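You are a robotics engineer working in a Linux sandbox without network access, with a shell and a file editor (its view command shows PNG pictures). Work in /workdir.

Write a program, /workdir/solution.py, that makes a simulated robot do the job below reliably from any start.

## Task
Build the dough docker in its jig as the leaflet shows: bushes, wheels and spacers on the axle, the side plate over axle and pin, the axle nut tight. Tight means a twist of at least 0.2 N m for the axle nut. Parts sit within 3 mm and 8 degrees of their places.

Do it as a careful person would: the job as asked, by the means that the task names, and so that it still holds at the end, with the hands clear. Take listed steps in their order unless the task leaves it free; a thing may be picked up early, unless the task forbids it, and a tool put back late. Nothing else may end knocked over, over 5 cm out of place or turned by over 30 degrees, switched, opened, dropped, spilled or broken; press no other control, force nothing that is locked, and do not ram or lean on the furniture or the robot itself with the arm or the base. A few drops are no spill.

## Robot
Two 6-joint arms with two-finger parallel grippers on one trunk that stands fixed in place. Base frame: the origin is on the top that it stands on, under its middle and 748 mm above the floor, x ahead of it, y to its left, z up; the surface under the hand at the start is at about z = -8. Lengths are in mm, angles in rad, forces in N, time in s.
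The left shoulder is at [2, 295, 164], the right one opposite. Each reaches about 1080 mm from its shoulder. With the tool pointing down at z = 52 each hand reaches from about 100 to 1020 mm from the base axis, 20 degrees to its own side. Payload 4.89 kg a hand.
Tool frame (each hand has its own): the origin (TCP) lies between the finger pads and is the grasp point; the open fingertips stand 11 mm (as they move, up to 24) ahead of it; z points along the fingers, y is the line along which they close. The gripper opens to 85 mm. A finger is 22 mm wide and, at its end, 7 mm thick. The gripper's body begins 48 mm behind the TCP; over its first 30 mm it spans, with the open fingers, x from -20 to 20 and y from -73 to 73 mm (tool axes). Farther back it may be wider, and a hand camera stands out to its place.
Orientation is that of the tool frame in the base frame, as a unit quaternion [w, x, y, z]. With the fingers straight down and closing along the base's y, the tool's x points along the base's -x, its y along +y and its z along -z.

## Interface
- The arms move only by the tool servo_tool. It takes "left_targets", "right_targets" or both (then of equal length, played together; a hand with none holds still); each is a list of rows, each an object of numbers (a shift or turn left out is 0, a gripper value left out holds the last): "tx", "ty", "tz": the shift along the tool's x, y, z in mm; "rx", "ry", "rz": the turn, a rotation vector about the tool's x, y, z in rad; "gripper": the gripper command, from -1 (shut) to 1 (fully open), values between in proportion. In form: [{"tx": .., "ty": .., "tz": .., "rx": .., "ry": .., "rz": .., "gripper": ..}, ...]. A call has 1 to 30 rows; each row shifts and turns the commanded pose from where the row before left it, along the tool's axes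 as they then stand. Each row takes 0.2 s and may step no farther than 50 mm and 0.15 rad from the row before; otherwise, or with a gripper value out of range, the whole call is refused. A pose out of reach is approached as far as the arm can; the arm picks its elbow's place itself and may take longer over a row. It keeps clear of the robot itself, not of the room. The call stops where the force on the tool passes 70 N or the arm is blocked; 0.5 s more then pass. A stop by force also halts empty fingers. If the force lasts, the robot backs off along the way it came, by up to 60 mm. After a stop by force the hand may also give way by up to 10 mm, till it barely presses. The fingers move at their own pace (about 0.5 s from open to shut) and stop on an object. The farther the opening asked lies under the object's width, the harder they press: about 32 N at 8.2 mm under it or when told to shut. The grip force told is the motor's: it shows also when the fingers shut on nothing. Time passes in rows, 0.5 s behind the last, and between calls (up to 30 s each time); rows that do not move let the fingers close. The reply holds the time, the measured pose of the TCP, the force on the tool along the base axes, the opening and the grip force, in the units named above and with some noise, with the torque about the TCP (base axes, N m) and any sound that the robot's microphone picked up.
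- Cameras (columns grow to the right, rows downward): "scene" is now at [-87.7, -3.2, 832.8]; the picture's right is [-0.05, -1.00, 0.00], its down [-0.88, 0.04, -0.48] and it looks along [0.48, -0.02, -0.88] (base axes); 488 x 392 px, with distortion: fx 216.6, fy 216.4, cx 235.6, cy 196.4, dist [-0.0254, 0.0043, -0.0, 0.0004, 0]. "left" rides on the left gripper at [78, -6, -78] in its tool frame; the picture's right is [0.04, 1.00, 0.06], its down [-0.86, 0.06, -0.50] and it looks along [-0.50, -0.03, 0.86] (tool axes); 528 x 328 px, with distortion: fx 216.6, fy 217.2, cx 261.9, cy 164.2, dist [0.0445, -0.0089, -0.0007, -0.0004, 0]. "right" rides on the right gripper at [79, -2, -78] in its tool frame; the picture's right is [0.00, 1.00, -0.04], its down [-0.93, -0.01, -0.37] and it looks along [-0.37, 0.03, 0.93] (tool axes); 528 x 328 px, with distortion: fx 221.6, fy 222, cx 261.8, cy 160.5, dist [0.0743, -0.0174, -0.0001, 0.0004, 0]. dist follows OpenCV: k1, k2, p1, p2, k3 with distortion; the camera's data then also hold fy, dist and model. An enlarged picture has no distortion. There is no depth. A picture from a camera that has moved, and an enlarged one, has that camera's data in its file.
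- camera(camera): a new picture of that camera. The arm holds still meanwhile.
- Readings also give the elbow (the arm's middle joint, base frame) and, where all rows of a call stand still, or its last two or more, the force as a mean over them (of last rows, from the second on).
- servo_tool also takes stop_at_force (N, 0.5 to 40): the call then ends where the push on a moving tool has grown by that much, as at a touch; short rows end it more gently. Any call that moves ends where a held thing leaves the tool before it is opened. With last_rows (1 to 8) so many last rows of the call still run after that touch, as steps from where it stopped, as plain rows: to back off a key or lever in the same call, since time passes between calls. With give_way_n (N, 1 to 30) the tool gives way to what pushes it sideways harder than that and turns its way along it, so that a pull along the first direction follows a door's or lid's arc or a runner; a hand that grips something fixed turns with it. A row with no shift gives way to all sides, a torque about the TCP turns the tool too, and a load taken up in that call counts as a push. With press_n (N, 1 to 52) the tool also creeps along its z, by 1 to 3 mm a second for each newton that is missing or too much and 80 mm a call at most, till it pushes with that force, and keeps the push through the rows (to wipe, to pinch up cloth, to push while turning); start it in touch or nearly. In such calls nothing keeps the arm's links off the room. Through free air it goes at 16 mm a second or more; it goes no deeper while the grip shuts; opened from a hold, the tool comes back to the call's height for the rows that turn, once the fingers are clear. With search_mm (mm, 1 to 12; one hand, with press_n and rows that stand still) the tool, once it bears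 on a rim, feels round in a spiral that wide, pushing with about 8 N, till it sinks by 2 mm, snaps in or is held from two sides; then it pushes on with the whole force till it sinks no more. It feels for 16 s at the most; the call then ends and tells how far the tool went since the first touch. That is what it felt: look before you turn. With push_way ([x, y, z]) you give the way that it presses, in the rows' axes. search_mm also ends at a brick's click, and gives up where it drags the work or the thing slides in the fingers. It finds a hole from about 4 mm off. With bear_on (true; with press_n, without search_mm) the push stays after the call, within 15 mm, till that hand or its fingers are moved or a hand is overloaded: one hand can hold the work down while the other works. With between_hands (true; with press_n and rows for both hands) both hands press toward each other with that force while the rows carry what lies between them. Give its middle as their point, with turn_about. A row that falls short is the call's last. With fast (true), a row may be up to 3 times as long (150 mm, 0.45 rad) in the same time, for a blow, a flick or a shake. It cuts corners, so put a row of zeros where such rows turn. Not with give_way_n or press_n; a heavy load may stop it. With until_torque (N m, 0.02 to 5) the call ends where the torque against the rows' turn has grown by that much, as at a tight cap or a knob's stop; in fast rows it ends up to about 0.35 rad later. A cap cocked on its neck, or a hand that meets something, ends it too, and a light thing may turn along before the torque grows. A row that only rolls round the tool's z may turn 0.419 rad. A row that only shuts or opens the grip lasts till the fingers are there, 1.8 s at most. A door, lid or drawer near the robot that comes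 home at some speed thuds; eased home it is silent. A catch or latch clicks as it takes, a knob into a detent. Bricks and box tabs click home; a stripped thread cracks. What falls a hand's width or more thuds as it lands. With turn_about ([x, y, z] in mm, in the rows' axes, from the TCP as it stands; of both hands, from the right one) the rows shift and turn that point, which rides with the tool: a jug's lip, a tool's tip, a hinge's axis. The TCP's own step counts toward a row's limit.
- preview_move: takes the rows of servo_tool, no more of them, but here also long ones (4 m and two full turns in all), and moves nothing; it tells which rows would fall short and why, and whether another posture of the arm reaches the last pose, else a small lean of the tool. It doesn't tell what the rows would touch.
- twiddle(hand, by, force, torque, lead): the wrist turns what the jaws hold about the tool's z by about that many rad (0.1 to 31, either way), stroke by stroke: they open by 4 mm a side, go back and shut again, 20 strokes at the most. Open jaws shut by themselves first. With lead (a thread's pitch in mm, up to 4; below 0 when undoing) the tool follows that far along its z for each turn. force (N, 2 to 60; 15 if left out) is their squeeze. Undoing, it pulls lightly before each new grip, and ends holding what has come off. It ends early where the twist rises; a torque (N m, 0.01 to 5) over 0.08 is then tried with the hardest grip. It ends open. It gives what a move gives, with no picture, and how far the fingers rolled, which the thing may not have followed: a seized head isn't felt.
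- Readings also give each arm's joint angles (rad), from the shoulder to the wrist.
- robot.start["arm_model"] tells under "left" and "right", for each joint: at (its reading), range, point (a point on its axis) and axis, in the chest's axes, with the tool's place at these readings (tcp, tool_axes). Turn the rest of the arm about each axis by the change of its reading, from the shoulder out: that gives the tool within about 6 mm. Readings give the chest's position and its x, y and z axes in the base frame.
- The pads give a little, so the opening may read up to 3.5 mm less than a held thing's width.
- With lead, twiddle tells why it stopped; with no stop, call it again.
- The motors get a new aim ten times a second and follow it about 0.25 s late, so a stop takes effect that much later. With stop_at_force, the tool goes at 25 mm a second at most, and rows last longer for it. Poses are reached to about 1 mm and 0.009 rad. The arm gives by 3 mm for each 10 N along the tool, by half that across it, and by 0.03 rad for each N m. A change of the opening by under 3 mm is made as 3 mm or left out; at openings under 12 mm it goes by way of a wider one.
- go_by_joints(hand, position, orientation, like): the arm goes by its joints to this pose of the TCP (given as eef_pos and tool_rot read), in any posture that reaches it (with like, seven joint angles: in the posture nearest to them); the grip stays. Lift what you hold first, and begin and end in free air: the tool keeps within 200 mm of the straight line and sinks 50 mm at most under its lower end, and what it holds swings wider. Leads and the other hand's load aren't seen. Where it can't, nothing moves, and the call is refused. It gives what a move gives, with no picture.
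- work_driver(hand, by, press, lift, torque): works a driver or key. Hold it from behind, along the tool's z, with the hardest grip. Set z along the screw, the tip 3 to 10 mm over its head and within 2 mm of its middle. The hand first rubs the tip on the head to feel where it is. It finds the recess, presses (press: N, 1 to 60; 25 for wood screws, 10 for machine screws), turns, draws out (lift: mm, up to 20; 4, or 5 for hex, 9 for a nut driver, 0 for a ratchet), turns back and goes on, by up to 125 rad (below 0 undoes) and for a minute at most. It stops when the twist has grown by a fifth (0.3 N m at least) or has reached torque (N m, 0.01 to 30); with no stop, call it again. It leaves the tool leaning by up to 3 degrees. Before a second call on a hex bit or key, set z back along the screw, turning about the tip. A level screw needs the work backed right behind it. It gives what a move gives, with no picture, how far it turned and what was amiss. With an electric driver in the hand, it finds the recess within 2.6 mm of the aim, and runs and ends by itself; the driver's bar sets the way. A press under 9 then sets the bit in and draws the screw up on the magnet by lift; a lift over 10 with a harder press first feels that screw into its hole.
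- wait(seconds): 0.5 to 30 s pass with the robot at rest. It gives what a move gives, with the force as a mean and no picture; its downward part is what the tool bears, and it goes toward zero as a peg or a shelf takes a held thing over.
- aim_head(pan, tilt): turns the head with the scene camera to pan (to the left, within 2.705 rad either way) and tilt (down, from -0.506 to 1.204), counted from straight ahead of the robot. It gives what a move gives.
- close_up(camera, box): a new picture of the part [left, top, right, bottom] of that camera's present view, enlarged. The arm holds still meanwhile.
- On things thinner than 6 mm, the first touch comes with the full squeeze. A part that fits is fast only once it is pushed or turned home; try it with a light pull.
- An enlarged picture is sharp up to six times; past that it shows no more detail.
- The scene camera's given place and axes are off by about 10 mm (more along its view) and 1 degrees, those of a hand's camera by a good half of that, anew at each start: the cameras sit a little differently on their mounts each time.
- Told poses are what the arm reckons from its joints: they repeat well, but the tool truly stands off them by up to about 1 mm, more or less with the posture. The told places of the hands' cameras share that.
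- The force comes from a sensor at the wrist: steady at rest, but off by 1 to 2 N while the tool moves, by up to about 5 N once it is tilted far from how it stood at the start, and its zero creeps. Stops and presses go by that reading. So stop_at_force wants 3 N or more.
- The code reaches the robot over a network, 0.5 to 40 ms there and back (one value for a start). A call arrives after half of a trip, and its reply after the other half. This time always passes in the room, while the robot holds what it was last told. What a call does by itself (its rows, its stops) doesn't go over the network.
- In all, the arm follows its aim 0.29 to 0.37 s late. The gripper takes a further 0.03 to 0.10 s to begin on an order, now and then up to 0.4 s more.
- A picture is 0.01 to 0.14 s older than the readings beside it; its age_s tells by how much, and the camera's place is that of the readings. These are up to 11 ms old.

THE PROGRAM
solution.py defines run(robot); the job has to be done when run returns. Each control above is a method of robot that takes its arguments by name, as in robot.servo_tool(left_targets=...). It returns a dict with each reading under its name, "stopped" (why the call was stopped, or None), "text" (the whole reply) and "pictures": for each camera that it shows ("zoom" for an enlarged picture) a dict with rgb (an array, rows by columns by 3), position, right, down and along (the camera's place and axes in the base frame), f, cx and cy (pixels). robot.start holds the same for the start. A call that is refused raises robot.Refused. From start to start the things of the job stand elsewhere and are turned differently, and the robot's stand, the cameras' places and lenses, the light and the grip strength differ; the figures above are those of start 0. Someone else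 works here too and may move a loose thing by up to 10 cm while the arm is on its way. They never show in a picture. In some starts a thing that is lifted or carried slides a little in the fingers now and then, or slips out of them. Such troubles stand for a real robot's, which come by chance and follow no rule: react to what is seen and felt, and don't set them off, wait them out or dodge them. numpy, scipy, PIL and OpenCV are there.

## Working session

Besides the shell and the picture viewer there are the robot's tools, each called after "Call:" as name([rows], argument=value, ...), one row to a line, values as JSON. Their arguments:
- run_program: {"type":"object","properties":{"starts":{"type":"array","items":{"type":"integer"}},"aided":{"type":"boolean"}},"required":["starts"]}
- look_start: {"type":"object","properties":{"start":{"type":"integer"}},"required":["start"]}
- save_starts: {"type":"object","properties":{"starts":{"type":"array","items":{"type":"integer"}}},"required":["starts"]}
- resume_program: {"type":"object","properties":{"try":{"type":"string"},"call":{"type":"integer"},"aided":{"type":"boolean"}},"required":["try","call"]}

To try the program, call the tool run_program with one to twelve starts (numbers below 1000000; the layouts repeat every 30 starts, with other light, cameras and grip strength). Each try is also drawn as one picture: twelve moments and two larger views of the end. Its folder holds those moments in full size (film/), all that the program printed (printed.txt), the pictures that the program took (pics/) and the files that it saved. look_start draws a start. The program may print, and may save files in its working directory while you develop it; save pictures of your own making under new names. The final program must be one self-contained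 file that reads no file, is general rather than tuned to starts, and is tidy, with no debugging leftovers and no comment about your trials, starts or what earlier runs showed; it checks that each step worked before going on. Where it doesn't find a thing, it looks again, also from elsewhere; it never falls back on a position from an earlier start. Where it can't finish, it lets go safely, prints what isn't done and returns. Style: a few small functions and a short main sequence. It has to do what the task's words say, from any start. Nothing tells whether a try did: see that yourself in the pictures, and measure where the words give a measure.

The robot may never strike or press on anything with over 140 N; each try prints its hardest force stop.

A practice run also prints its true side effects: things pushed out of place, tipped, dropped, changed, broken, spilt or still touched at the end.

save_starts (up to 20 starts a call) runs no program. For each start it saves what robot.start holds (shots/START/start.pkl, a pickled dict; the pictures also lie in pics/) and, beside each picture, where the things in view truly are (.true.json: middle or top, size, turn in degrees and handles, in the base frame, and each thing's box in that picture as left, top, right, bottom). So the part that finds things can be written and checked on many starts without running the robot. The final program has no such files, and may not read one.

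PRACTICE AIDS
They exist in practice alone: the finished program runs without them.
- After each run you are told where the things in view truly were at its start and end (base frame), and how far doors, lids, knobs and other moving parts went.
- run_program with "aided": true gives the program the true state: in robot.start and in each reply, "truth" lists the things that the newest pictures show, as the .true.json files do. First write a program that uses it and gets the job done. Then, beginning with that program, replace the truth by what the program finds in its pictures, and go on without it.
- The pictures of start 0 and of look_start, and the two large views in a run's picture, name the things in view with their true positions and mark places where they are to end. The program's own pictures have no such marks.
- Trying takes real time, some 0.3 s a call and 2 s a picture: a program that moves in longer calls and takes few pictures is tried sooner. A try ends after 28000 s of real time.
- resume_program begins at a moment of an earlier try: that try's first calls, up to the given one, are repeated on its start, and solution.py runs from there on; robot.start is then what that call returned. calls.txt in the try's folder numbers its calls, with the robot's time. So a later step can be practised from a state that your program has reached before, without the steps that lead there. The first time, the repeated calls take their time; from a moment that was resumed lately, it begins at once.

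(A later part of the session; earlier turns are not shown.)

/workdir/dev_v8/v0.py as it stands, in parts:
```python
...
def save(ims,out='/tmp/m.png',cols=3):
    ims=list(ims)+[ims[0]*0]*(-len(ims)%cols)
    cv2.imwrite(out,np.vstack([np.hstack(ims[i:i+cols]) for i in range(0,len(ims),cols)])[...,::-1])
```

```bash
cd /workdir && sed -n 200,720p solution.py
```

```text
    def colour(self, points):
        column, row = self.project(points).T
        return np.array([map_coordinates(c, [row, column], float, 1, "nearest") for c in self.rgb.transpose(2, 0, 1)]).T

    def plan(self, corner, size, cell):
        """The edges' doubled directions, redrawn on a level grid that starts at this corner."""
        square = np.float32([[0, 0], [size[0], 0], size, [0, size[1]]])
        warp = cv2.getPerspectiveTransform(np.float32(self.project(corner + np.c_[square * cell, [0] * 4])), square)
        blur = 0.4 * cell * self.focal / np.linalg.norm(corner - self.eye)
        layers = cv2.GaussianBlur(self.layers, (0, 0), blur)
        xx, xy, yy = gradients(cv2.warpPerspective(layers, warp, size, borderValue=[np.nan] * 4))
        floor = 3 * np.nanmedian(np.append(xx + yy, 0)) + 1e-3
        return np.nan_to_num(np.dstack([xx - yy, 2 * xy]) / (xx + yy + floor)[..., None]).astype(np.float32)

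    def match(self, kind, guess, scale, reach, yaws, cell):
        """(score, place) for each spot within reach of the guess where the shape fits, best first."""
        level = guess[2] + scale * np.mean([outline[:, 2].mean() for outline, _ in SHAPES[kind]])
        drawn, steps = [], int(reach / cell)
        for yaw in yaws:
            place = np.r_[guess[:3], yaw, guess[4]]
            rays = placed(edges(kind, place, scale, self.eye), place, scale) - self.eye
            drawn.append((self.eye + rays * (level - self.eye[2]) / rays[..., 2:])[..., :2] / cell)
        low = np.vstack(drawn).min((0, 1))
        width, height = (np.vstack(drawn).max((0, 1)) - low).astype(int) + 2
        field = self.plan(np.r_[(low - steps) * cell, level], (width + 2 * steps, height + 2 * steps), cell)
        scores = []
        for segments in drawn:
            column, row = np.round(segments.mean(1) - low).astype(int).T
            weight = np.minimum(np.linalg.norm(segments[:, 1] - segments[:, 0], axis=1), 2)[:, None]
            pattern = weight * (doubled(segments) - np.average(doubled(segments), 0, weight[:, 0]))
            template = np.zeros((height, width, 2), np.float32)
            np.add.at(template, (row, column), pattern / (pattern * doubled(segments)).sum())
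            scores.append(cv2.matchTemplate(field, template, cv2.TM_CCORR))
        best, which = np.max(scores, 0), np.argmax(scores, 0)
        peaks = sorted(zip(*np.nonzero(best == maximum_filter(best, 9))), key=lambda p: -best[p])[:8]
        return [(best[j, i], np.array([guess[0] + (i - steps) * cell, guess[1] + (j - steps) * cell, guess[2],
                                       yaws[which[j, i]], guess[4]])) for j, i in peaks]

    def snap(self, kind, place, scale, reach):
        """For each edge of the shape: its point, the picture's edge next to it, its normal and a weight."""
        segments = edges(kind, place, scale, self.eye)
        pixels = self.project(placed(segments, place, scale))
        normal = (pixels[:, 1] - pixels[:, 0]) @ [[0, 1], [-1, 0]]
        normal /= np.linalg.norm(normal, axis=1)[:, None]
        offset = np.linspace(-2 * reach, 2 * reach, 41)
        probe = pixels.mean(1)[:, None] + offset[:, None] * normal[:, None]
        xx, xy, yy = (map_coordinates(p, [probe[..., 1], probe[..., 0]], order=1) for p in self.products)
        nx, ny = normal[:, :1], normal[:, 1:]
        strength = np.sqrt(np.abs(xx * nx * nx + 2 * xy * nx * ny + yy * ny * ny))
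        strength *= (strength == maximum_filter(strength, (1, 3), mode="constant", cval=np.inf))
        strength *= np.exp(-(offset / reach) ** 2 / 2)
        found = probe[np.arange(len(probe)), strength.argmax(1)]
        return segments.mean(1), found, normal * np.minimum(strength.max(1) / 0.15, 1)[:, None]

    def misfit(self, snapped, place, scale):
        points, found, normal = snapped
        return ((self.project(placed(points, place, scale)) - found) * normal).sum(1)

    def refine(self, kind, place, scale):
        """The place, shifted and turned on its level till the shape lies on the picture's edges."""
        free = np.array([1, 1, 0, 0.03 * (0 < place[4] < np.pi or kind in (*SYMMETRY, "frame")), 0])
        for reach in (3, 1.5):
            snapped = self.snap(kind, place, scale, reach)
            fit = least_squares(lambda x: np.r_[self.misfit(snapped, place + x * free, scale), 0.1 * x],
                                np.zeros(5), loss="cauchy", f_scale=reach / 2)
            place = place + fit.x * free
        return place

    def scores(self, kind, place, scale):
        """For eight directions, how well the picture's edges run along the shape's, from 0 (chance) to 1."""
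        pixels = self.project(placed(edges(kind, place, scale, self.eye), place, scale))
        xx, xy, yy = (map_coordinates(p, pixels.mean(1).T[::-1], order=1) for p in self.products)
        agreement = (np.c_[xx - yy, 2 * xy] * doubled(pixels)).sum(1) / (xx + yy + self.grain)
        lengths = np.linalg.norm(pixels[:, 1] - pixels[:, 0], axis=1)
        weights = lengths * (1 + circle(1, 0, count=8)[1:, :2] @ doubled(pixels).T) ** 3
        return weights @ agreement / weights.sum(1)

    def shades(self, kind, place, scale):
        """The log colours of the pixels within the shape's silhouette, and of those in a band round it."""
        (axes, shift), mask = tilting(kind, place[4]), np.zeros(self.rgb.shape[:2], np.uint8)
        for outline, depth in SHAPES[kind]:
            corners = placed(np.vstack([outline, outline - [0, 0, depth]]) @ axes.T + shift, place, scale)
            cv2.fillConvexPoly(mask, cv2.convexHull(np.int32(16 * self.project(corners))), 1, shift=4)
        band = maximum_filter(mask, 1 + 2 * int(1 + 5 * self.focal / np.linalg.norm(place[:3] - self.eye)))
        return np.log(self.rgb[mask > 0] + 5.0), np.log(self.rgb[band > mask] + 5.0)

    def evidence(self, kind, place, scale):
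        """How much edges and colours speak for such a part at the place."""
        (inside, around), (_, low, high, mix) = self.shades(kind, place, scale), LOOKS[kind]
        if not len(inside) or not len(around):
            return 0
        (red, green, blue), scores = np.median(inside, 0), self.scores(kind, place, scale)
        tint = np.array([red - green, green - blue, green - np.median(around[:, 1])])
        between = (np.median(inside @ mix) + np.median(around @ mix)) / 2
        contrast = np.subtract(*(np.clip(shades @ mix - between, -0.1, 0.1).mean() for shades in (inside, around)))
        strangeness = np.linalg.norm(tint - np.clip(tint, low, high))
        return (scores.min() + scores.mean()) / 2 + 4 * max(contrast - 0.1, 0) - 2.5 * strangeness

    def spot(self, kind, middle, scale, reach, least, tilts=(0,), levels=(0,)):
        """(merit, place) wherever near the middle such a part shows, at one of the tilts and levels."""
        if kind == "nut" and not self.brass:
            return View(self.picture, self.mount, True).spot(kind, middle, scale, reach, least, tilts, levels)
        found, yaws = [], np.arange(0, np.pi, 0.08 if kind in SYMMETRY else 0.2)
        for tilt, level in itertools.product(tilts, levels):
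            askew, guess = 0 < tilt < np.pi, np.r_[raised(middle, level)[:3], 0, tilt]
            for half in [yaws, yaws + np.pi] if askew else [yaws[yaws < SYMMETRY.get(kind, 0.01)]]:
                peaks = self.match(kind, guess, scale, reach, half, 0.8 if reach > 30 else 0.4)
                for place in [self.refine(kind, peak, scale) for fit, peak in peaks if fit >= min(0.35, peaks[0][0])]:
                    evidence = self.evidence(kind, place, scale)
                    collar_shows = kind == "nut" and (self.eye - place[:3]) @ turn(place[3]) @ tip(tilt)[:, 2] < 0
                    if evidence > least:
                        found.append((evidence + 0.05 * (collar_shows or -askew) - 0.004 * level, place))
        return found


def calibrate(sightings, jig, scale, doubt):
    """Fit a camera's mount to its (view, kind) sightings of jig and frame; give their places and scale.

    The doubt, from 0 to 1, tells how far the given place and scale may be changed for that. The fit is made
    several times, each beginning with another half of the sightings, so that false matches are outvoted.
    """
    spread = np.r_[7, 7, 10, 1.2, 1.2, 1.2, doubt * np.array([30, 30, 8, 0.1, 0, 0.04, 1, 1, 0, 0.01, 0])]
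    prior, random = np.r_[np.zeros(6), jig, scale, np.zeros(5)], np.random.default_rng(0)

    def unpack(x):
        x = prior + x * spread
        sightings[0][0].mount[:] = x[:6]
        return {"jig": x[6:11], "frame": x[6:11] + x[12:]}, x[11]

    def misfit(x, snaps, reach):
        places, size = unpack(x)
        return np.concatenate([view.misfit(snapped, places[kind], size) for view, kind, snapped in snaps]
                              + [np.repeat(x * reach / 3, 16)])

    def improve(x, chosen, search, reach):
        (places, size), snaps = unpack(x), []
        for view, kind in chosen:
            place = places[kind]
            if search:
                yaws = place[3] + np.linspace(-1, 1, 9) * search / 600
                place = view.match(kind, place, size, search, yaws, 1.2 if kind == "jig" else 0.5)[0][1]
            snaps.append((view, kind, view.snap(kind, place, size, reach)))
        loss = "soft_l1" if search else "cauchy"
        return least_squares(misfit, x, loss=loss, f_scale=reach / 2, args=(snaps, reach)).x

    fits = [(0, np.zeros(17))]
    for attempt in range(12):
        half = [sightings[k] for k in random.permutation(len(sightings))[::2]]
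        fit = improve(best(fits) * (attempt % 2), half, 50, 5)
        for search, reach in ((20, 4), (0, 4), (8, 3), (0, 3), (0, 2), (0, 1.5), (0, 1.5)):
            fit = improve(fit, sightings, search, reach)
        places, scale = unpack(fit)
        fits.append((np.mean([view.scores(kind, places[kind], scale) for view, kind in sightings]), fit))
    if max(score for score, _ in fits) < 0.54:
        sightings[0][0].mount[:] = 0
        raise Trouble("the pictures of the jig do not agree")
    return unpack(best(fits))


class Camera:
    """One camera, with the correction of its mount."""

    def __init__(self, robot, name, arm=None):
        self.robot, self.name, self.arm = robot, name, arm
        self.mount, self.lens = np.zeros(6), robot.start["pictures"][name]
        origin, axes = self.carrier()
        self.offset = (self.lens["position"] - origin) @ axes
        self.axes = np.array([self.lens[k] for k in ("right", "down", "along")]) @ axes

    def carrier(self):
        return (self.arm.read("eef_pos"), self.arm.axes) if self.arm else (np.zeros(3), np.eye(3))

    def slope(self, place):
        """How far the line of sight to this place runs along x and y for each mm that it rises."""
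        origin, axes = self.carrier()
        ray = origin + axes @ self.offset - raised(place, 8)[:3]
        return ray[:2] / ray[2]

    def look(self, points, margin):
        """A close-up of these points and a level margin round them, or None if they are out of view."""
        points = np.vstack([np.atleast_2d(points) + margin * np.array([x, y, 0])
                            for x, y in ((1, 0), (0, 1), (-1, 0), (0, -1))])
        origin, axes = self.carrier()
        local = ((points - origin) @ axes - self.offset) @ self.axes.T - self.mount[:3]
        local = local @ cv2.Rodrigues(self.mount[3:] / 100)[0].T
        pixels = [self.lens["cx"], self.lens["cy"]] + self.lens["f"] * local[:, :2] / local[:, 2:]
        size, middle = np.array(self.lens["rgb"].shape[1::-1]), (pixels.min(0) + pixels.max(0)) / 2
        if local[:, 2].min() < 20 or (middle < 0).any() or (middle > size).any():
            return None
        least = max(1 / 6, self.lens["f"] / local[:, 2].mean() / 5)
        half = size / 2 * np.clip(1.08 * (np.ptp(pixels, axis=0) / size).max(), least, 0.95)
        middle = np.clip(middle, half, size - half)
        reply = self.robot.close_up(camera=self.name, box=[float(v) for v in np.r_[middle - half, middle + half]])
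        return View(reply["pictures"]["zoom"], self.mount)

    def look_at(self, kind, place, scale, margin):
        return self.look(placed(np.vstack([outline for outline, _ in SHAPES[kind]]), place, scale), margin)


# ---------------------------------------------------------------- the arms

SIDE = {"left": 1, "right": -1}
DOWN = np.diag([-1.0, 1.0, -1.0])
UPPER_ARM, FOREARM, WRIST_OFFSET, WRIST_LINK, TOOL_LENGTH = 425, 392, 134, 100, 242
JOINT_LIMITS = np.array([[-2.2, -1.5, 0.3, -1.0, 0.4, -2.95], [2.2, 1.7, 2.76, 4.6, 2.75, 2.95]])
MAST = [((0, 0, 20), (0, 0, 170), 48), ((-20, 0, 200), (-110, 0, 800), 45)]
ROW_KEYS = ("tx", "ty", "tz", "rx", "ry", "rz")


def tool_axes(pose):
    return turn(pose[3]) @ DOWN @ tip(pose[4])


def backed(pose, dz):
    """The pose, drawn up by dz and back the way that the hand leans."""
    return pose + dz * np.r_[turn(pose[3]) @ [pose[4], 0, 1], 0, 0]


def fingertip(gap):
    """How far the fingertips stand ahead of the TCP at this opening."""
    return np.interp(gap, [0, 22, 35, 50, 65, 75, 85], [24, 24.2, 23.3, 21.1, 17.8, 14.8, 11])


def balls(capsules):
    """Rows of (x, y, z, radius) that fill the given (end, end, radius) capsules."""
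    return np.vstack([np.linspace([*a, r], [*b, r], int(np.linalg.norm(np.subtract(a, b)) / r) + 2)
                      for a, b, r in capsules])


def hand_balls(pose, gap, load=0):
    """Balls that fill the hand with its camera and a load of this radius."""
    half, end = gap / 2, fingertip(gap)
    capsules = [((0, -25, -68), (0, 25, -68), 20), ((0, 0, -112), (0, 0, -260), 43),
                ((-45, 0, -98), (-45, 0, -115), 23), ((45, 0, -108), (86, 0, -92), 25)]
    if load:
        capsules.append(((5 - load, 0, end - 4), (load - 5, 0, end - 4), 5))
    for s in (-1, 1):
        capsules += [((-8, s * (half + 4), end - 4), (8, s * (half + 4), end - 4), 4),
                     ((0, s * (half + 7), end - 14), (0, s * (half + 7), end - 45), 9),
                     ((0, s * (half + 15), end - 52), (0, s * (46 + half / 4), -60), 17)]
    body = balls(capsules)
    body[:, :3] = body[:, :3] @ tool_axes(pose).T + pose[:3]
    return body


def gap_between(a, b):
    return (cdist(a[:, :3], b[:, :3]) - a[:, 3:] - b[:, 3]).min()


def line(a, b, step=40):
    """The poses that lead from a to b in even steps."""
    span = np.subtract(b, a)
    count = max(np.linalg.norm(span[:3]) / step, np.linalg.norm(span[3:]) / 0.13)
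    return np.linspace(a, b, int(count) + 2)[1:]


class Arm:
    """One arm: its readings, its geometry and its moves."""

    def __init__(self, robot, side):
        self.robot, self.side, self.reading = robot, side, robot.start
        self.base = np.add(robot.start["chest position"], robot.start["arm_model"][side]["point"][0])
        self.camera = Camera(robot, side, self)
        self.lookouts = self.parked = None  # its poses for searching the table, and its body at the first of them
        self.frame = self.scale = None  # the docker frame's place and size, as this hand has measured them
        self.holds = self.hold = None  # the kind of part in the fingers, and its place against the hand
        self.knocks = 0  # how often the force limit has stopped it

    def read(self, name):
        return np.array(self.reading[f"{self.side}_{name}"])

    @property
    def gap(self):
        return float(self.read("finger_gap"))

    @property
    def axes(self):
        return Rotation.from_quat(np.roll(self.read("tool_rot"), -1)).as_matrix()

    @property
    def pose(self):
        axes = self.axes
        yaw, lean = np.arctan2(-axes[0, 1], axes[1, 1]), np.arctan2(axes[2, 0], -axes[2, 2])
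        return self.unwound([*self.read("eef_pos"), yaw, lean])

    @property
    def load(self):
        return np.r_[placed(self.hold[:3], self.pose, 1), self.pose[3] + self.hold[3], 0]

    def hand(self, pose, gap):
        return hand_balls(pose, gap, RADIUS.get(self.holds, 0))

    def body(self, pose):
        """Balls that fill what the other arm has to keep off, with this one at the pose."""
        arm = np.vstack([balls(self.posture(pose)[1]), hand_balls(pose, 85)])
        return np.vstack([arm + [0, 0, 0, 32], balls(MAST)])

    def unwound(self, pose):
        """The same pose, with its yaw counted from the middle of the wrist's range."""
        pose, (joints, _) = np.array(pose, float), self.posture(pose)
        middle = SIDE[self.side] * (joints[5] - joints[0])
        pose[3] = middle + wrap(pose[3] - middle)
        return pose

    def posture(self, pose):
        """The joint angles at this pose, elbow up, and the links as capsules from the base out."""
        mirror, axes = np.diag([1, -SIDE[self.side], 1]), tool_axes(pose)
        wrist = pose[:3] - TOOL_LENGTH * axes[:, 2]
        x, y, z = mirror @ (wrist - self.base)
        ahead = np.sqrt(max(x * x + y * y - WRIST_OFFSET ** 2, 0))
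        pan = np.arctan2(y, x) - np.arctan2(WRIST_OFFSET, ahead)
        rest = turn(-pan) @ mirror @ axes @ mirror @ DOWN
        pitch, bend, roll = Rotation.from_matrix(rest).as_euler("YXZ")
        out, up = ahead - WRIST_LINK * np.cos(pitch), z + WRIST_LINK * np.sin(pitch)
        fold = np.arccos(np.clip((out ** 2 + up ** 2 - UPPER_ARM ** 2 - FOREARM ** 2)
                                 / (2 * UPPER_ARM * FOREARM), -1, 1))
        lift = np.arctan2(out, up) - np.arctan2(FOREARM * np.sin(fold), UPPER_ARM + FOREARM * np.cos(fold))
        ex, ez = UPPER_ARM * np.sin(lift), UPPER_ARM * np.cos(lift)
        links = [((0, 0, -130), (0, 0, 0), 72), ((0, 0, 0), (0, 155, 0), 62), ((0, 138, 0), (ex, 138, ez), 52),
                 ((ex, 25, ez), (ex, 145, ez), 60), ((ex, 7, ez), (out, 7, up), 42),
                 ((out, -10, up), (out, WRIST_OFFSET, up), 45),
                 ((out, WRIST_OFFSET, up), (ahead, WRIST_OFFSET, z), 48)]
        frame = mirror @ turn(pan)
        return (np.array([pan, lift, fold, lift + fold - pitch, np.pi / 2 - bend, -roll]),
                [(self.base + frame @ a, self.base + frame @ b, r) for a, b, r in links])

    def rows(self, poses):
        """The argument of servo_tool that leads from here through these poses."""
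        rows, place, axes = [], self.read("eef_pos"), self.axes
        for pose in poses:
            twist = Rotation.from_matrix(axes.T @ tool_axes(pose)).as_rotvec()
            rows.append(dict(zip(ROW_KEYS, map(float, [*(axes.T @ (pose[:3] - place)), *twist]))))
            place, axes = pose[:3], tool_axes(pose)
        return {f"{self.side}_targets": rows}

    def reaches(self, poses):
        thinned = poses[::-(len(poses) // 30 + 1)][::-1]
        return "fall short" not in self.robot.preview_move(**self.rows(thinned))["text"]

    def call(self, control, **arguments):
        """Use a control that moves this arm; tell why it stopped early, if it did."""
        self.reading = getattr(self.robot, control)(**arguments)
        stop = self.reading["stopped"] or ""
        if self.holds and (self.gap < 4 or "left the tool" in stop):
            self.lose()
        if "passed its limit" in stop:
            self.knocks += 1
            if self.knocks > 4:
                raise Stuck(f"the {self.side} hand keeps running into something")
        return stop

    def lose(self):
        """Open the fingers after a slip, since they may have shut on the axle."""
        kind, self.holds = self.holds, None
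        self.grip(WIDTH[kind] + 10)
        raise Trouble(f"the {kind} slipped out of the fingers")

    def follow(self, poses):
        """Go through the poses, and aim at the last one anew while the hand is off it."""
        for first in range(0, len(poses) + 60, 30):
            stop = self.call("servo_tool", **self.rows(poses[min(first, len(poses) - 1):first + 30]))
            if stop:
                raise Trouble(stop)
            off = np.linalg.norm(self.pose[:3] - poses[:first + 30][-1][:3])
            if off > 20:
                break
            if off < 2.5 and first + 30 >= len(poses):
                return
        raise Trouble(f"the {self.side} hand fell short")

    def move(self, pose, step=25):
        self.follow(line(self.pose, self.unwound(pose), step))

    def feel(self, pose, force, step=3):
        """Move straight toward the pose; tell whether a touch ended the move."""
        step = max(step, np.linalg.norm(pose[:3] - self.pose[:3]) / 29)
        rows = self.rows(line(self.pose, self.unwound(pose), step))
        stop = self.call("servo_tool", **rows, stop_at_force=force)
        if stop and "force" not in stop:
            raise Trouble(stop)
        return bool(stop)

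    def grip(self, gap):
        self.call("servo_tool", **{f"{self.side}_targets": [{"gripper": float(min(gap, 85) / 42.5 - 1)}]})

    def let_go(self):
        self.holds = None
        self.grip(self.gap + 12)

    def search(self):
        """Bear down lightly and feel round till the load sinks."""
        self.call("servo_tool", **{f"{self.side}_targets": [{"tz": 0}] * 2}, press_n=8, search_mm=3)


# ---------------------------------------------------------------- the bench

HALF_DEPTH, HALF_LENGTH = 448, 615  # of the table, which has walls behind it and beyond its right end
# Boxes (x0, x1, half width, height) that enclose the jig with the docker, the leaning leaflet and the walls.
BULK = {"jig": [(-35, 205, 50, 14.5), (-24, 200, 24, 24), (41, 63, 24, 74), (136, 200, 24, 100), (57, 192, 15, 103),
                (-28, 28, 14, 138), (-22, 22, 22, 138), (-14, 14, 28, 138), (-13, 65, 13, 170)],
        "leaflet": [(x - 101, 100, 214, 1.7 * (x + 16)) for x in range(0, 160, 16)],
        "back wall": [(HALF_DEPTH - 15, 3000, 3000, 3000)], "end wall": [(HALF_LENGTH + 60, 3000, 3000, 3000)]}
# Poses of the left hand (the right one mirrors them) from which, or past which, the table is searched.
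LOOKOUTS = [(500, 400, 400, 0, 0), (280, 210, 260, 1.5, 0.4), (440, 160, 420, 0, 0), (380, 330, 300, -1.5, 0.3),
            (440, 210, 260, -1.5, 0), (280, 170, 260, -0.8, 0.4), (400, 480, 300, 0.5, 0.4)]
HOVER = 72


class Bench:
    """The robot at its table: what is known to stand where, and the ways between."""

    def __init__(self, robot):
        self.arms = {side: Arm(robot, side) for side in SIDE}
        self.workers = []  # the arms whose cameras have measured the jig
        self.scene = Camera(robot, "scene")
        self.scale, self.table, self.fixtures = 0.97, np.array([340.0, 0, -5, 0, 0]), {}
        self.parts, self.wood, self.surveyed = [], np.empty((0, 3)), False
        self.kinds = list(LOOKS)  # the kinds of which a part is still to be fitted
        self.astray = set()  # the kinds of which a part may lie askew or on something
        self.blanks = []  # the (kind, place) pairs that a close look did not bear out
        self.tried = []  # the grasps tried in the present step
        self.tight = False  # whether the nut has taken the torque
        self.random = np.random.default_rng(0)

    def other(self, arm):
        return next(other for other in self.arms.values() if other is not arm)

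    def loaded_arm(self):
        return next((arm for arm in self.arms.values() if arm.holds), None)

    def arm_at_axle(self):
        return next((arm for arm in self.workers
                     if np.linalg.norm((arm.pose - raised(arm.frame, 200))[:3]) < 110), None)

    def room(self, body):
        """How far each of these balls keeps from the fixtures; below 0 where it is in one."""
        room = np.full(len(body), np.inf)
        for name, (place, scale) in self.fixtures.items():
            x, y, z = ((body[:, :3] - place[:3]) @ turn(place[3])).T[:, :, None]
            x0, x1, half, height = scale * np.array(BULK[name]).T
            outside = np.array([np.maximum(x0 - x, x - x1), abs(y) - half, z - height])
            distance = np.linalg.norm(np.maximum(outside, 0), axis=0) + np.minimum(outside.max(0), 0)
            room = np.minimum(room, distance.min(1) - body[:, 3])
        return room

    def in_the_open(self, points, eye, margin):
        """Which points lie well over the table, where the eye sees them past the fixtures."""
        rays = np.linspace(points, points + 0.6 * (eye - points), 60).reshape(-1, 3)
        within = (abs((points - self.table[:3]) @ turn(self.table[3])) < [HALF_DEPTH - 45, HALF_LENGTH, 999]).all(-1)
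        return within & (self.room(np.c_[rays, np.full(len(rays), margin)]).reshape(60, -1).min(0) > 0)

    def forget(self, place):
        self.parts = [(kind, known) for kind, known in self.parts if np.linalg.norm((known - place)[:2]) > 13]

    def note(self, kind, place):
        self.forget(place)
        self.parts.append((kind, place))

    def blank(self, kind, place):
        return any(name == kind and np.linalg.norm((place - blank)[:2]) < 6 for name, blank in self.blanks)

    def doubt(self, kind):
        """Ask for a new survey after a failure. A place where grasps keep failing is set aside for a while."""
        self.surveyed = False
        self.astray.add(kind)
        same = [grasp for grasp in self.tried if np.linalg.norm((grasp.place - self.tried[-1].place)[:2]) < 8]
        if len(same) % 3 == 0:
            for grasp in same:
                self.blanks.append((grasp.kind, grasp.place))
                self.forget(grasp.place)

    def scan(self, camera, x, y, wanted, lenience=0):
        """Note the parts and the loose wood seen round this spot; the lenience is for the wanted kind."""
        middle, reach = np.array([x, y, self.table[2]]), 140
        view = camera.look(middle, reach + 20)
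        if view is None:
            return
        found = [(merit, kind, place) for kind, (least, *_) in LOOKS.items() if kind in self.kinds
                 for merit, place in view.spot(kind, middle, self.scale, reach, least - lenience * (kind == wanted),
                                               TILTS[kind] if kind in self.astray & {wanted} else (0,))]
        for _, kind, place in sorted(found, key=lambda entry: entry[0]):
            if self.in_the_open(raised(place, 26)[:3], view.eye, 0) and not self.blank(kind, place):
                self.note(kind, place)
        steps = np.arange(-reach, reach, 6)
        grid = middle + [(dx, dy, 14) for dx in steps for dy in steps]
        red, green, blue = view.colour(grid).T + 5
        warmth, seen = red * red / (green * blue), view.shows(grid) & self.in_the_open(grid, view.eye, 8)
        warm = seen & (red > 1.1 * green) & (warmth > 2 * min(np.median(np.append(warmth[seen], 1)), 1))
        wood = np.vstack([self.wood, grid[binary_opening(warm.reshape(len(steps), -1), np.ones((2, 2))).ravel()]])
        self.wood = wood[cdist(wood[:, :2], [(0, 0)] + [place[:2] for _, place in self.parts]).min(1) > 22]

    def clutter(self, but=None):
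        """Balls that fill the loose things, but for the part at the given place."""
        things = [np.c_[self.wood + [0, 0, dz], np.full(len(self.wood), 4)] for dz in (-8, 12, 32)]
        for kind, place in self.parts:
            if place is not but:
                half, radius = (28, 14) if kind == "plate" else (0, RADIUS[kind] * self.scale)
                things.append(balls([(*placed([(-half, 0, 5), (half, 0, 5)], place, self.scale), radius)]))
        return np.vstack(things + [balls(MAST)])

    def clearance(self, arm, pose, gap, beside):
        """How far the arm keeps from table, fixtures, itself and the balls beside it; below 0 if out of reach."""
        joints, links = arm.posture(pose)
        if (joints < JOINT_LIMITS[0]).any() or (joints > JOINT_LIMITS[1]).any():
            return -100
        hand, wrist = arm.hand(pose, gap), balls(links[5:])
        whole = np.vstack([hand, wrist, balls(links[2:5])])
        return min(self.room(whole).min(), gap_between(whole, beside), gap_between(hand, balls(links[4:5])) + 15,
                   gap_between(np.vstack([hand, wrist]), balls(links[:3])) - 25,
                   (whole[:, 2] - whole[:, 3])[whole[:, 3] > 18].min() - self.table[2])

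    def ease(self, arm, pose, gap, clutter):
        """The least room that the hand has on its way down to the pose, with the other one parked."""
        return min(gap_between(hand_balls(pose, gap), clutter),
                   *(self.clearance(arm, backed(pose, dz), gap, self.other(arm).parked) for dz in (0, HOVER)))

    def routes(self, start, goal):
        """Ways from start to goal as lists of corners, the plainest first."""
        yield [start, goal]
        low, high = sorted([start, goal], key=lambda pose: pose[2])
        for rise, share in itertools.product((0, 60, 130, 200), (0.7, 0.4, 0)):
```

```bash
cd /workdir && sed -n 720,1243p solution.py
```

```text
        for rise, share in itertools.product((0, 60, 130, 200), (0.7, 0.4, 0)):
            foot = low + share * (high - low) * [1, 1, 0, 1, 1]
            corners = [low, foot, raised(foot, high[2] + rise - low[2]), raised(high, rise), high]
            yield corners if low is start else corners[::-1]
        bound = np.r_[np.maximum(np.maximum(abs(start[:2]), abs(goal[:2])), 480), 500, 9, 1]
        for spread in np.linspace(0.2, 1, 1500):
            detour = spread * self.random.normal([40, 0, 120, 0, 0], [110, 110, 80, 0.6, 0.3], (2, 5))
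            yield [start, *np.clip([start, goal] + detour, -bound, bound), goal]

    def rise(self, arm):
        """Draw the hand up if it is down among the things."""
        for dz in range(0, 200, 10):
            pose = backed(arm.pose, dz)
            if pose[2] > self.table[2] + HOVER - 10 and self.room(arm.hand(pose, arm.gap)).min() > -3:
                return arm.move(backed(pose, 30)) if dz else None

    def go(self, arm, goal):
        """Bring the hand to the pose by a way that is clear and stays above the loose things."""
        self.rise(arm)
        start, goal = arm.pose, arm.unwound(goal)
        if (abs(goal - start) < [3, 3, 3, 0.03, 0.03]).all():
            return
        beside = self.other(arm).body(self.other(arm).pose)
        here, there = (self.clearance(arm, pose, arm.gap, beside) for pose in (start, goal))
        needed = min(25, here - 3, max(there - 3, -4))
        lowest = min(start[2], goal[2]) - 1
        ways = (np.vstack([line(a, b) for a, b in zip(corners, corners[1:])]) for corners in self.routes(start, goal))
        clear = (way for way in ways
                 if all(pose[2] > lowest and self.clearance(arm, pose, arm.gap, beside) > needed for pose in way))
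        for way in itertools.islice(clear, 25):
            if arm.reaches(way):
                return arm.follow(way)
        raise Trouble(f"the {arm.side} hand finds no clear way")

    def park(self, lookout=0):
        for arm in sorted(self.arms.values(), key=lambda arm: -SIDE[arm.side] * arm.pose[1]):
            self.go(arm, arm.lookouts[lookout])

    def reach(self, arm, goal):
        """Park the other hand, and bring this one to the pose."""
        self.go(self.other(arm), self.other(arm).lookouts[0])
        self.go(arm, goal)


# ---------------------------------------------------------------- finding things

def find_table(bench):
    """Find the table as the oblong whose rim is cooler in colour than what lies beyond; note the walls."""
    def contrast(place, band):
        rims = [oblong(-HALF_DEPTH - d, HALF_DEPTH + d, HALF_LENGTH + d, 0, 40) for d in (-band, band)]
        inside, outside = (np.log(view.colour(placed(rim, place, 1)) + 5) @ [-1, 0.75, 0.25] for rim in rims)
        return np.clip(inside - outside, -0.2, 0.2).mean()

    view = bench.scene.look(bench.table[:3], 900)
    for band in (28, 12):
        places = [bench.table + band * np.array([x, y, 0, yaw / 400, 0])
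                  for x, y, yaw in itertools.product(range(-5, 6), repeat=3)]
        bench.table = best((contrast(place, band), place) for place in places)
    bench.fixtures.update({"back wall": (bench.table, 1), "end wall": (bench.table - [0, 0, 0, np.pi / 2, 0], 1)})


def place_lookouts(bench):
    """Give each arm its lookouts, drawn in as far as the walls ask."""
    for arm in bench.arms.values():
        arm.lookouts = np.multiply(LOOKOUTS, [1.0, SIDE[arm.side], 1, SIDE[arm.side], 1])
        for pose, _ in itertools.product(arm.lookouts, range(15)):
            if bench.clearance(arm, pose, 85, balls(MAST)) < 30:
                pose[:2] *= 0.98
        arm.parked = arm.body(arm.lookouts[0])


def on_table(bench, x, y):
    """The place that lies so far from the table's middle, along the table's own axes."""
    return np.r_[placed([x, y, 0], bench.table, 1), bench.table[3:]]


def find_jig(bench):
    view, yaws = bench.scene.look(bench.table[:3], 350), bench.table[3] + np.arange(-0.8, 0.81, 0.025)
    score, place = view.match("jig", on_table(bench, -80, 0), bench.scale, 240, yaws, 2)[0]
    if score < 0.33:
        raise Trouble("the jig is not to be seen")
    bench.fixtures["jig"] = place, bench.scale


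def find_leaflet(bench):
    view, found = bench.scene.look(placed([(210, 0, 0), (360, 0, 250)], bench.table, 1), 430), []
    for scale, y in itertools.product(np.arange(0.86, 1.15, 0.02), range(-200, 201, 100)):
        place = on_table(bench, 280, y)
        for reach, sway, cell in ((150, 0.5, 10), (40, 0.1, 7), (25, 0.05, 4)):
            score, place = view.match("leaflet", place, scale, reach, place[3] + np.linspace(-sway, sway, 13), cell)[0]
        found.append((score, place, scale))
    score, place, scale = max(found, key=lambda entry: entry[0])
    if score < 0.62:
        raise Trouble("the leaflet is not to be seen")
    bench.fixtures["leaflet"] = place, scale


def over_frame(bench, yaw, lean, offset):
    """The pose, turned against the jig, that has the frame's top at this offset in the tool's axes."""
    jig = bench.fixtures["jig"][0]
    pose = np.array([0, 0, 0, jig[3] + yaw, lean])
    pose[:3] = placed([26, 0, 155], jig, bench.scale) - tool_axes(pose) @ offset
    return pose


def overlook_jig(bench, arm):
    """Correct the jig's rough place by a look from high above it."""
    jig = bench.fixtures["jig"][0]
    bench.reach(arm, over_frame(bench, bench.random.normal(0, 0.1), 0, (-10, 0, 130)))
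    view = arm.camera.look_at("jig", jig, bench.scale, 50)
    matches = [view.match("jig", raised(jig, dz), bench.scale, 60, jig[3] + np.linspace(-0.06, 0.06, 7), 1.5)[0]
               for dz in (-20, -10, 0, 10, 20)]
    place = best(matches + [(0.3, jig)])
    bench.fixtures["jig"] = raised(place, jig[2] - place[2]), bench.scale


def measure_jig(bench, arm):
    """Look at the jig from all round: that gives its place and size, and the hand camera's mount."""
    sightings = []
    if bench.other(arm).frame is None:
        overlook_jig(bench, arm)
    for yaw, lean, offset in ((0, 0, (40, 0, 110)), (1.3, 0, (0, 0, 60)), (1.3, 0.5, (0, 0, 60)),
                              (-1.3, -0.4, (0, 0, 60)), (-1.3, 0, (0, 0, 60)), (0, 0, (-26, 0, 50))):
        bench.reach(arm, over_frame(bench, yaw * SIDE[arm.side] + bench.random.normal(0, 0.03), lean, offset))
        sightings += [(arm.camera.look_at(kind, *bench.fixtures["jig"], 22), kind) for kind in ("jig", "frame")]
    places, bench.scale = calibrate(sightings, *bench.fixtures["jig"], 1)
    bench.fixtures["jig"], bench.table[2] = (places["jig"], bench.scale), places["jig"][2]
    arm.frame, arm.scale = sightings[-1][0].refine("frame", places["frame"], bench.scale), bench.scale
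    bench.workers.append(arm)


def adjust_scene_camera(bench):
    calibrate([(bench.scene.look_at("jig", *bench.fixtures["jig"], 50), "jig")], *bench.fixtures["jig"], 0)


def from_lookouts(bench, look, *arguments):
    """Have a look, and have it again with the arms elsewhere while it fails."""
    for lookout in range(len(LOOKOUTS)):
        with suppress(Trouble):
            bench.park(lookout)
        try:
            return look(bench, *arguments)
        except Trouble as trouble:
            reason = trouble
    raise reason


def survey(bench, kind, lenience):
    """Search the whole table anew; the hand cameras join in while no part of this kind shows."""
    bench.wood = np.empty((0, 3))
    for camera in [bench.scene] + [arm.camera for arm in bench.workers]:
        for tile in itertools.product((-290, -30, 230), range(-520, 521, 260)):
            bench.scan(camera, *(bench.table[:2] + tile), kind, lenience)
        if kind in dict(bench.parts):
            bench.surveyed = True
            return
    bench.astray.add(kind)
    raise Trouble(f"no {kind} is to be seen")


def search(bench, kind, lenience=0):
    """Whether a part of this kind is noted, after a survey if one is due."""
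    if not bench.surveyed or kind not in dict(bench.parts):
        with suppress(Trouble):
            from_lookouts(bench, survey, kind, lenience)
    return kind in dict(bench.parts)


def get_bearings(bench):
    find_table(bench)
    place_lookouts(bench)
    for look in (find_leaflet, find_jig):
        from_lookouts(bench, look)
    for arm in bench.arms.values():
        try:
            from_lookouts(bench, measure_jig, arm)
        except Trouble as trouble:
            print(f"The {arm.side} hand is left out: {trouble}.")
    if not bench.workers:
        raise Stuck("neither hand could measure the jig")
    for refinement in (adjust_scene_camera, find_leaflet):
        with suppress(Trouble):
            from_lookouts(bench, refinement)


def sightings(arm, kind, guess, reach, least, *ways):
    """(merit, place) wherever the hand camera shows such a part near the guess."""
    view = arm.camera.look_at(kind, guess, arm.scale, reach + 6)
    return view.spot(kind, guess, arm.scale, reach, least, *ways) if view else []


def sight(arm, kind, guess, reach):
    """The place of a level part that is expected near the guess, or None."""
    return best(sightings(arm, kind, guess, reach, 0.33, [tilt for tilt in TILTS[kind] if tilt % np.pi == 0]))


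def locate(bench, arm, kind, guess):
    """The place of a loose part, or None. One that may lie on something is looked at from two sides."""
    guess = raised(guess, arm.frame[2] - guess[2])
    if kind not in bench.astray:
        return best(sightings(arm, kind, guess, 25, 0.7 if kind == "spacer" else 0.5, TILTS[kind]))
    asides = [np.r_[placed([20, y, 10], arm.pose, 1), arm.pose[3:]] for y in (-55, 55)]
    looks, slopes = [], []
    for pose in (arm.pose, best((bench.clearance(arm, p, arm.gap, bench.other(arm).parked), p) for p in asides)):
        bench.go(arm, pose)
        looks.append(sightings(arm, kind, guess, 25, 0.35, TILTS[kind], (0, 10, 20)))
        slopes.append(np.r_[arm.camera.slope(guess), 1, 0, 0])
    found, parallax = looks[0] + looks[1], slopes[0] - slopes[1]
    for (merit, first), (more, second) in itertools.product(*looks):
        apart = change(kind, first, second + (first[2] - second[2]) * slopes[1])
        rise = apart @ parallax / (parallax @ parallax)
        rise = rise if first[2] + rise > guess[2] + 3 else guess[2] - first[2]
        misfit = np.linalg.norm((apart - rise * parallax) * [1, 1, 0, 10, 40])
        found.append((merit + more - 0.04 * misfit, first + rise * slopes[0]))
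    return best(entry for entry in found if entry[0] > 0.8)


def find_rider(bench, arm, kind, place):
    """The (kind, place) of a part that lies on this one, or None."""
    top, reach = raised(place, arm.scale * HEIGHT[kind]), 0.8 * RADIUS[kind]
    view = arm.camera.look(top[:3], 55)
    return best((merit, (other, spot)) for other in bench.kinds if view and other != kind
                for merit, spot in view.spot(other, top, arm.scale, reach, LOOKS[other][0])
                if np.linalg.norm((spot - top)[:2]) < reach and not bench.blank(other, spot))


# ---------------------------------------------------------------- taking and setting down

LEANS = (-0.55, -0.3, 0, 0.3, 0.6, 1.02)

# A grasp is fit if the part can be mounted as it is held. Any other one serves to lay the part
# elsewhere, with the hand at the lean that rights it best, and leaves it with the tilt `rest`.
Grasp = namedtuple("Grasp", "arm kind place pose width opening fit laying rest")


def pinch(point, yaw, lean, gap):
    """The pose that has the fingers' lowest corners at the point's height, on both sides of it."""
    pose = np.r_[raised(point, 11 * np.sin(abs(lean)))[:3], yaw, lean]
    pose[:3] -= tool_axes(pose)[:, 2] * fingertip(gap) + turn(yaw)[:, 0] * 8 * lean
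    return pose


def grasps(arm, kind, place):
    """All the ways in which this hand might take the part. A tilted one can't be righted by a grasp across it."""
    tilt, long = place[4], kind == "plate"
    waist = arm.scale * (WAIST[kind] * np.cos(tilt) + tilting(kind, tilt)[1][2])
    length = 2 * RADIUS[kind] * abs(np.cos(tilt)) + HEIGHT[kind] * np.sin(tilt)
    steps = range(0, 20, 5 if long or 0 < tilt < np.pi else 2 if kind == "wheel" else 1)
    for step, lean, play, shift in itertools.product(steps, LEANS, (14, 7), (0, -20, 20) if long else (0,)):
        across = steps.step == 5 and step % 2
        width = arm.scale * (length if across else WIDTH[kind])
        point = placed([0 if across else shift, 0, max(waist - shift * tilt - 6, 1.2)], place, 1)
        pose = arm.unwound(pinch(point, place[3] + step * np.pi / 10, lean, width))
        flat = 0.25 + wrap(lean + (tilt if step else -tilt) - 0.25, 2 * np.pi if kind == "nut" else np.pi)
        laying = lean if across else np.clip(flat, min(LEANS), max(LEANS))
        fit = not (lean or tilt or shift or across)
        yield Grasp(arm, kind, place, pose, width, min(width + play, 85), fit, laying, abs(flat - laying))


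def choose(bench, parts):
    """The grasp with the most room and the least bother; one like those already tried counts less."""
    def merit(grasp, clutter):
        arm, _, place, pose, width, opening, fit, _, rest = grasp
        room = bench.ease(arm, pose, opening, clutter)
        bother = 1.5 * (not fit) + 3 * rest + abs(pose[4]) + 0.1 * abs(pose[3]) - SIDE[arm.side] * pose[1] / 1000
        for old in bench.tried:
            if np.linalg.norm((place - old.place)[:2]) < 20:
                alike = np.cos(pose[3] - old.pose[3])
                bother += bench.random.uniform(0, 2) + alike ** 2 + (old.arm is arm) * (1 + alike) / 2
        return min(room, 3) + min(room, 20) / 20 + (opening - width) / 10 - bother

    parts = [(kind, place, bench.clutter(place)) for kind, place in parts]
    return best((merit(grasp, clutter), grasp) for kind, place, clutter in parts for arm in bench.workers
                for grasp in grasps(arm, kind, place))


def approach(bench, parts):
    """Bring an open hand over one of these parts; give the grasp as a close look corrects it."""
    for allowed in (6, 8, 12):
        grasp = choose(bench, parts)
        arm, kind, known = grasp[:3]
        bench.tried.append(grasp)
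        bench.reach(arm, backed(grasp.pose, HOVER))
        arm.grip(grasp.opening)
        bench.forget(known)
        place = locate(bench, arm, kind, known)
        if place is None:
            bench.blanks.append((kind, known))
            break
        bench.note(kind, place)
        parts, shift = [(kind, place)], change(kind, known, place)
        if np.linalg.norm(shift * [1, 1, 1, 40, 40]) < allowed:
            return grasp._replace(place=place, pose=grasp.pose + shift)
        bench.tried.pop()
    bench.scan(arm.camera, *known[:2], kind)
    raise Trouble(f"the {kind} is not where it was seen")


def approach_cover(bench):
    """Bring a hand over the largest part that rests on something; give the grasp to lay it aside, or None."""
    for kind, place in sorted(bench.parts, key=lambda part: -RADIUS[part[0]]):
        bench.astray.add(kind)
        with suppress(Trouble):
            grasp = approach(bench, [(kind, place)])
            if grasp.place[2] > grasp.arm.frame[2] + 3 or 0 < grasp.place[4] < np.pi / 2:
                return grasp._replace(fit=False)
            bench.tried.pop()
    return None


def approach_next(bench, kind):
    """Bring a hand over a part of this kind, or over one that covers it. In the end, doubtful places will do."""
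    if not search(bench, kind):
        cover, bench.blanks = approach_cover(bench), []
        if cover:
            return cover
        if not search(bench, kind, lenience=0.25):
            raise Stuck(f"no {kind} is to be seen")
    grasp = approach(bench, [part for part in bench.parts if part[0] == kind])
    rider = find_rider(bench, *grasp[:3])
    if rider:
        bench.astray.add(rider[0])
        return approach(bench, [rider])._replace(fit=False)
    return grasp


def take(bench, grasp):
    """Feel down to the part and shut the fingers on it. For the thin plate, they first feel for the table."""
    arm, kind, place, pose, width, opening = grasp[:6]
    growth, tolerance = fingertip(width) - fingertip(opening), 3 if grasp.fit else min(10, 0.6 * width)
    deeper = growth + 4 if kind == "plate" else 0
    bench.go(arm, backed(pose, HOVER - 10))
    if arm.feel(backed(pose, 5), 6) or arm.feel(raised(pose, -deeper), 4, 1) or deeper:
        arm.move(raised(arm.pose, growth + 0.8))
    by_the_rim = np.sin(place[4]) * abs(np.cos(pose[3] - place[3])) > 0.8  # then it is held only below its middle
    if arm.pose[2] > pose[2] + (6 if by_the_rim else 16):
        raise Trouble(f"something is in the way at the {kind}")
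    arm.grip(max(width - tolerance - 3, 0))
    bench.forget(place)
    if abs(arm.gap - width) > tolerance:
        arm.grip(opening)
        raise Trouble(f"the fingers missed the {kind}")
    arm.holds, arm.hold = kind, np.r_[(place - arm.pose)[:3] @ turn(pose[3]) * [1, 0, 1], place[3] - pose[3]]
    arm.grip(0)


def free_spot(bench, grasp):
    """The (place, pose) at which the grasped part is best laid on the table, to be easy to take again."""
    arm, clutter, options = grasp.arm, np.vstack([bench.clutter(), [*grasp.place[:3], 30]]), []
    for x, y in itertools.product(range(200, 500, 30), range(-330, 331, 30)):
        ball = np.array([[x, y, arm.frame[2], RADIUS[arm.holds]]])
        free = min(bench.room(ball)[0] - 30, gap_between(ball, clutter), np.hypot(x, abs(y) - abs(arm.base[1])) - 300)
        for yaw in (arm.pose[3], 0, -1.5, 1.5) if free > 5 else ():
            poses = [pinch(ball[0], yaw, lean, arm.gap) for lean in (grasp.laying, grasp.pose[4], 0)]
            room = min(15, *(bench.ease(arm, pose, arm.gap + 12, clutter) for pose in poses))
            merit = min(free, 40) + 3 * room - np.linalg.norm((poses[0] - arm.pose) * [1, 1, 0, 50, 0]) / 20
            options.append((merit, (np.r_[ball[0, :3], yaw + arm.hold[3], 0], poses[0])))
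    return best(options)


def lay_down(bench, arm):
    """Lay the held part on a free spot of the table."""
    bench.rise(arm)
    place, pose = free_spot(bench, bench.tried[-1])
    bench.reach(arm, raised(pose, HOVER))
    if not arm.feel(raised(pose, 10), 5):
        arm.feel(raised(pose, -4), 4, 1)
    bench.note(arm.holds, place)
    arm.let_go()
    arm.move(raised(pose, HOVER))


# ---------------------------------------------------------------- building

STEPS = ["bush"] + ["wheel", "spacer"] * 4 + ["wheel", "bush", "plate", "nut"]
FIRST_SEAT, SHOULDER, AXLE_TIP = 21.3, 151.8, 167.5
STAGGER, PALM, PITCH = np.pi / 20, 42, 1.0
TORQUE, LEAST_TORQUE = 0.35, 0.26  # N m: the twist aimed at, and that which will do where the fingers slip
ATTEMPTS = 30


def seat(arm, step):
    """Where this step's part belongs, as this hand sees the frame. The wheels' pins are staggered."""
    kind = STEPS[step]
    stacked = FIRST_SEAT + sum(HEIGHT[under] for under in STEPS[:step])
    foot = {"plate": (26, 0, SHOULDER), "nut": (0, 0, SHOULDER + HEIGHT["plate"])}.get(kind, (0, 0, stacked))
    stagger = (STAGGER if step % 4 == 3 else -STAGGER) if kind == "wheel" else 0
    return np.r_[placed(foot, arm.frame, arm.scale), arm.frame[3] + stagger, 0]


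def headroom(arm, place):
    """How far the axle's tip stands above this place."""
    return arm.frame[2] + arm.scale * AXLE_TIP - place[2]


def height_on_axle(bench, arm, step):
    """How far above its seat this step's part shows on the axle: 0 if it is home, None if it isn't there."""
    kind, goal = STEPS[step], seat(arm, step)
    for yaw in (0, 0.7, -0.7):
        try:
            bench.reach(arm, over_frame(bench, yaw, -0.25, (-30, 0, 65)))
        except Trouble:
            continue
        for height in (0, headroom(arm, goal) - 4):
            place, slope = sight(arm, kind, raised(goal, height), 10), arm.camera.slope(raised(goal, height))
            if place is not None:
                offset = (goal - place)[:2]
                rise = offset @ slope / (slope @ slope) if height else 0
                if np.linalg.norm(offset - rise * slope) < 3:
                    return height + rise
    return None


def line_up(bench, arm, goal):
    """Bring the held part over the axle and look how it sits; give the pose that puts it at the goal."""
    kind, pose = arm.holds, np.r_[goal[:2], goal[2] - arm.hold[2], goal[3], 0]
    bench.reach(arm, raised(pose, headroom(arm, goal) + 25))
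    place = sight(arm, kind, arm.load, 12)
    if place is None or place[4] or np.linalg.norm((place - arm.load)[:2]) > 1.8 + 0.2 * len(bench.tried):
        raise Trouble(f"the {kind} has slid in the fingers")
    twist = change(kind, place, goal)[3]
    pose[:2], pose[3] = (goal[:3] + turn(twist) @ (arm.pose[:3] - place[:3]))[:2], arm.pose[3] + twist
    arm.move(raised(pose, headroom(arm, goal) + 6))
    return pose


def take_on_axle(bench, arm, step, height):
    """Grip a part where it is caught on the axle; give the pose that puts it in its seat."""
    grasp = next(grasp for grasp in grasps(arm, STEPS[step], raised(seat(arm, step), height)) if grasp.fit)
    bench.tried.append(grasp)
    arm.grip(grasp.opening)
    take(bench, grasp)
    return raised(grasp.pose, -height)


def lower(arm, pose, enough):
    """Feel the held part down toward the pose, till it is no more than this much above it."""
    aim, first = pose[:2], raised(pose, max(enough - 6, -2))
    for attempt in range(6):
        arm.feel(np.r_[aim, min(first[2], arm.pose[2]), first[3:]], 9, 1.5)
        if arm.gap < arm.scale * WIDTH[arm.holds] - 5:
            arm.lose()
        if np.linalg.norm((arm.pose - pose)[:2]) > 7:
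            break
        if arm.pose[2] < pose[2] + enough:
            return
        if 1 < attempt < 5:
            arm.search()
        aim = arm.pose[:2]
    raise Trouble(f"the {arm.holds} does not go on")


def tighten(bench, arm):
    """Run the nut down till it is tight; one that has jammed before is eased off first."""
    arm.holds = None
    if bench.tight:
        bench.tight = False
        arm.call("twiddle", hand=arm.side, by=-6, lead=-PITCH)
    for _ in range(6):
        stop = arm.call("twiddle", hand=arm.side, by=20, lead=PITCH, torque=TORQUE)
        slip = re.search(r"at about ([\d.]+) N m", stop)
        if "torque asked" in stop or (slip and float(slip[1]) >= LEAST_TORQUE):
            bench.tight = True
            return


def push_home(bench, arm, step, pose):
    """Put the held part down the axle toward the pose and let go of it."""
    kind, above = STEPS[step], headroom(arm, seat(arm, step))
    lower(arm, pose, above - {"nut": 1.5, "plate": 11}.get(kind, 20))
    if kind == "nut":
        tighten(bench, arm)
    else:
        arm.feel(raised(pose, max(-2, above + arm.hold[2] - PALM)), 6)
    arm.let_go()
    arm.move(raised(arm.pose, pose[2] + above + 25 - arm.pose[2]))


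def advance(bench, step, height):
    """Do what this step's part needs next: to be laid down, pushed on from this height on the axle, or fetched."""
    if bench.loaded_arm():
        return lay_down(bench, bench.loaded_arm())
    if height is not None:
        arm = bench.arm_at_axle()
        return push_home(bench, arm, step, take_on_axle(bench, arm, step, height))
    grasp = approach_next(bench, STEPS[step])
    take(bench, grasp)
    if grasp.fit:
        push_home(bench, grasp.arm, step, line_up(bench, grasp.arm, seat(grasp.arm, step)))


def build(bench, step):
    """Do one step of the leaflet, anew as long as its part doesn't show in its seat."""
    kind, height = STEPS[step], None
    bench.tried, bench.kinds = [], sorted(set(STEPS[step:]))
    for _ in range(ATTEMPTS):
        try:
            advance(bench, step, height)
        except Trouble as trouble:
            print(f"step {step + 1}: {trouble}")
            if not bench.loaded_arm():
                bench.doubt(kind)
        arm = bench.arm_at_axle()
        height = height_on_axle(bench, arm, step) if arm and not arm.holds else None
        if height == 0 and (bench.tight or kind != "nut"):
            return
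    raise Stuck(f"the {kind} could not be fitted")


def run(robot):
    bench, done = Bench(robot), 0
    try:
        get_bearings(bench)
        for step in range(len(STEPS)):
            build(bench, step)
            done += 1
    except (Stuck, Trouble, robot.Refused) as trouble:
        print(f"Stopped: {trouble}. Not fitted: {', '.join(STEPS[done:])}.")
    try:
        if bench.loaded_arm():
            lay_down(bench, bench.loaded_arm())
        bench.park()
    except (Stuck, Trouble, robot.Refused) as trouble:
        print(f"The hands are not parked: {trouble}.")
```

```bash
cd /workdir && for d in runs/043_*; do cmp $d/solution.py solution.py && echo "$d same"; done; ls runs/043_start77349/film; ls runs/043_start77349/pics | tail -4
python3 - <<'E'
from PIL import Image, ImageDraw
import glob
ds=sorted(glob.glob('runs/043_*'))
W,H=480,298
m=Image.new('RGB',(W*4,H*3))
for i,d in enumerate(ds):
    ps=sorted(glob.glob(d+'/pics/*.png'), key=lambda p:int(p.split('/')[-1].split('_')[0]))
    im=Image.open(ps[-1]).convert('RGB').resize((W,H))
    ImageDraw.Draw(im).text((5,5),d[-5:]+' '+ps[-1].split('/')[-1],fill=(255,255,0))
    m.paste(im,(W*(i%4),H*(i//4)))
m.save('/tmp/last_looks.png')
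E
```

```text
runs/043_start77349 same
runs/043_start78460 same
runs/043_start79571 same
runs/043_start80682 same
runs/043_start81793 same
runs/043_start82904 same
runs/043_start84015 same
runs/043_start85126 same
runs/043_start86237 same
runs/043_start87348 same
runs/043_start88459 same
runs/043_start89570 same
00_0s.png
01_44s.png
02_97s.png
03_123s.png
04_160s.png
05_232s.png
06_292s.png
07_405s.png
08_503s.png
09_624s.png
10_899s.png
11_954s.png
590_zoom.json
590_zoom.png
603_zoom.json
603_zoom.png
```

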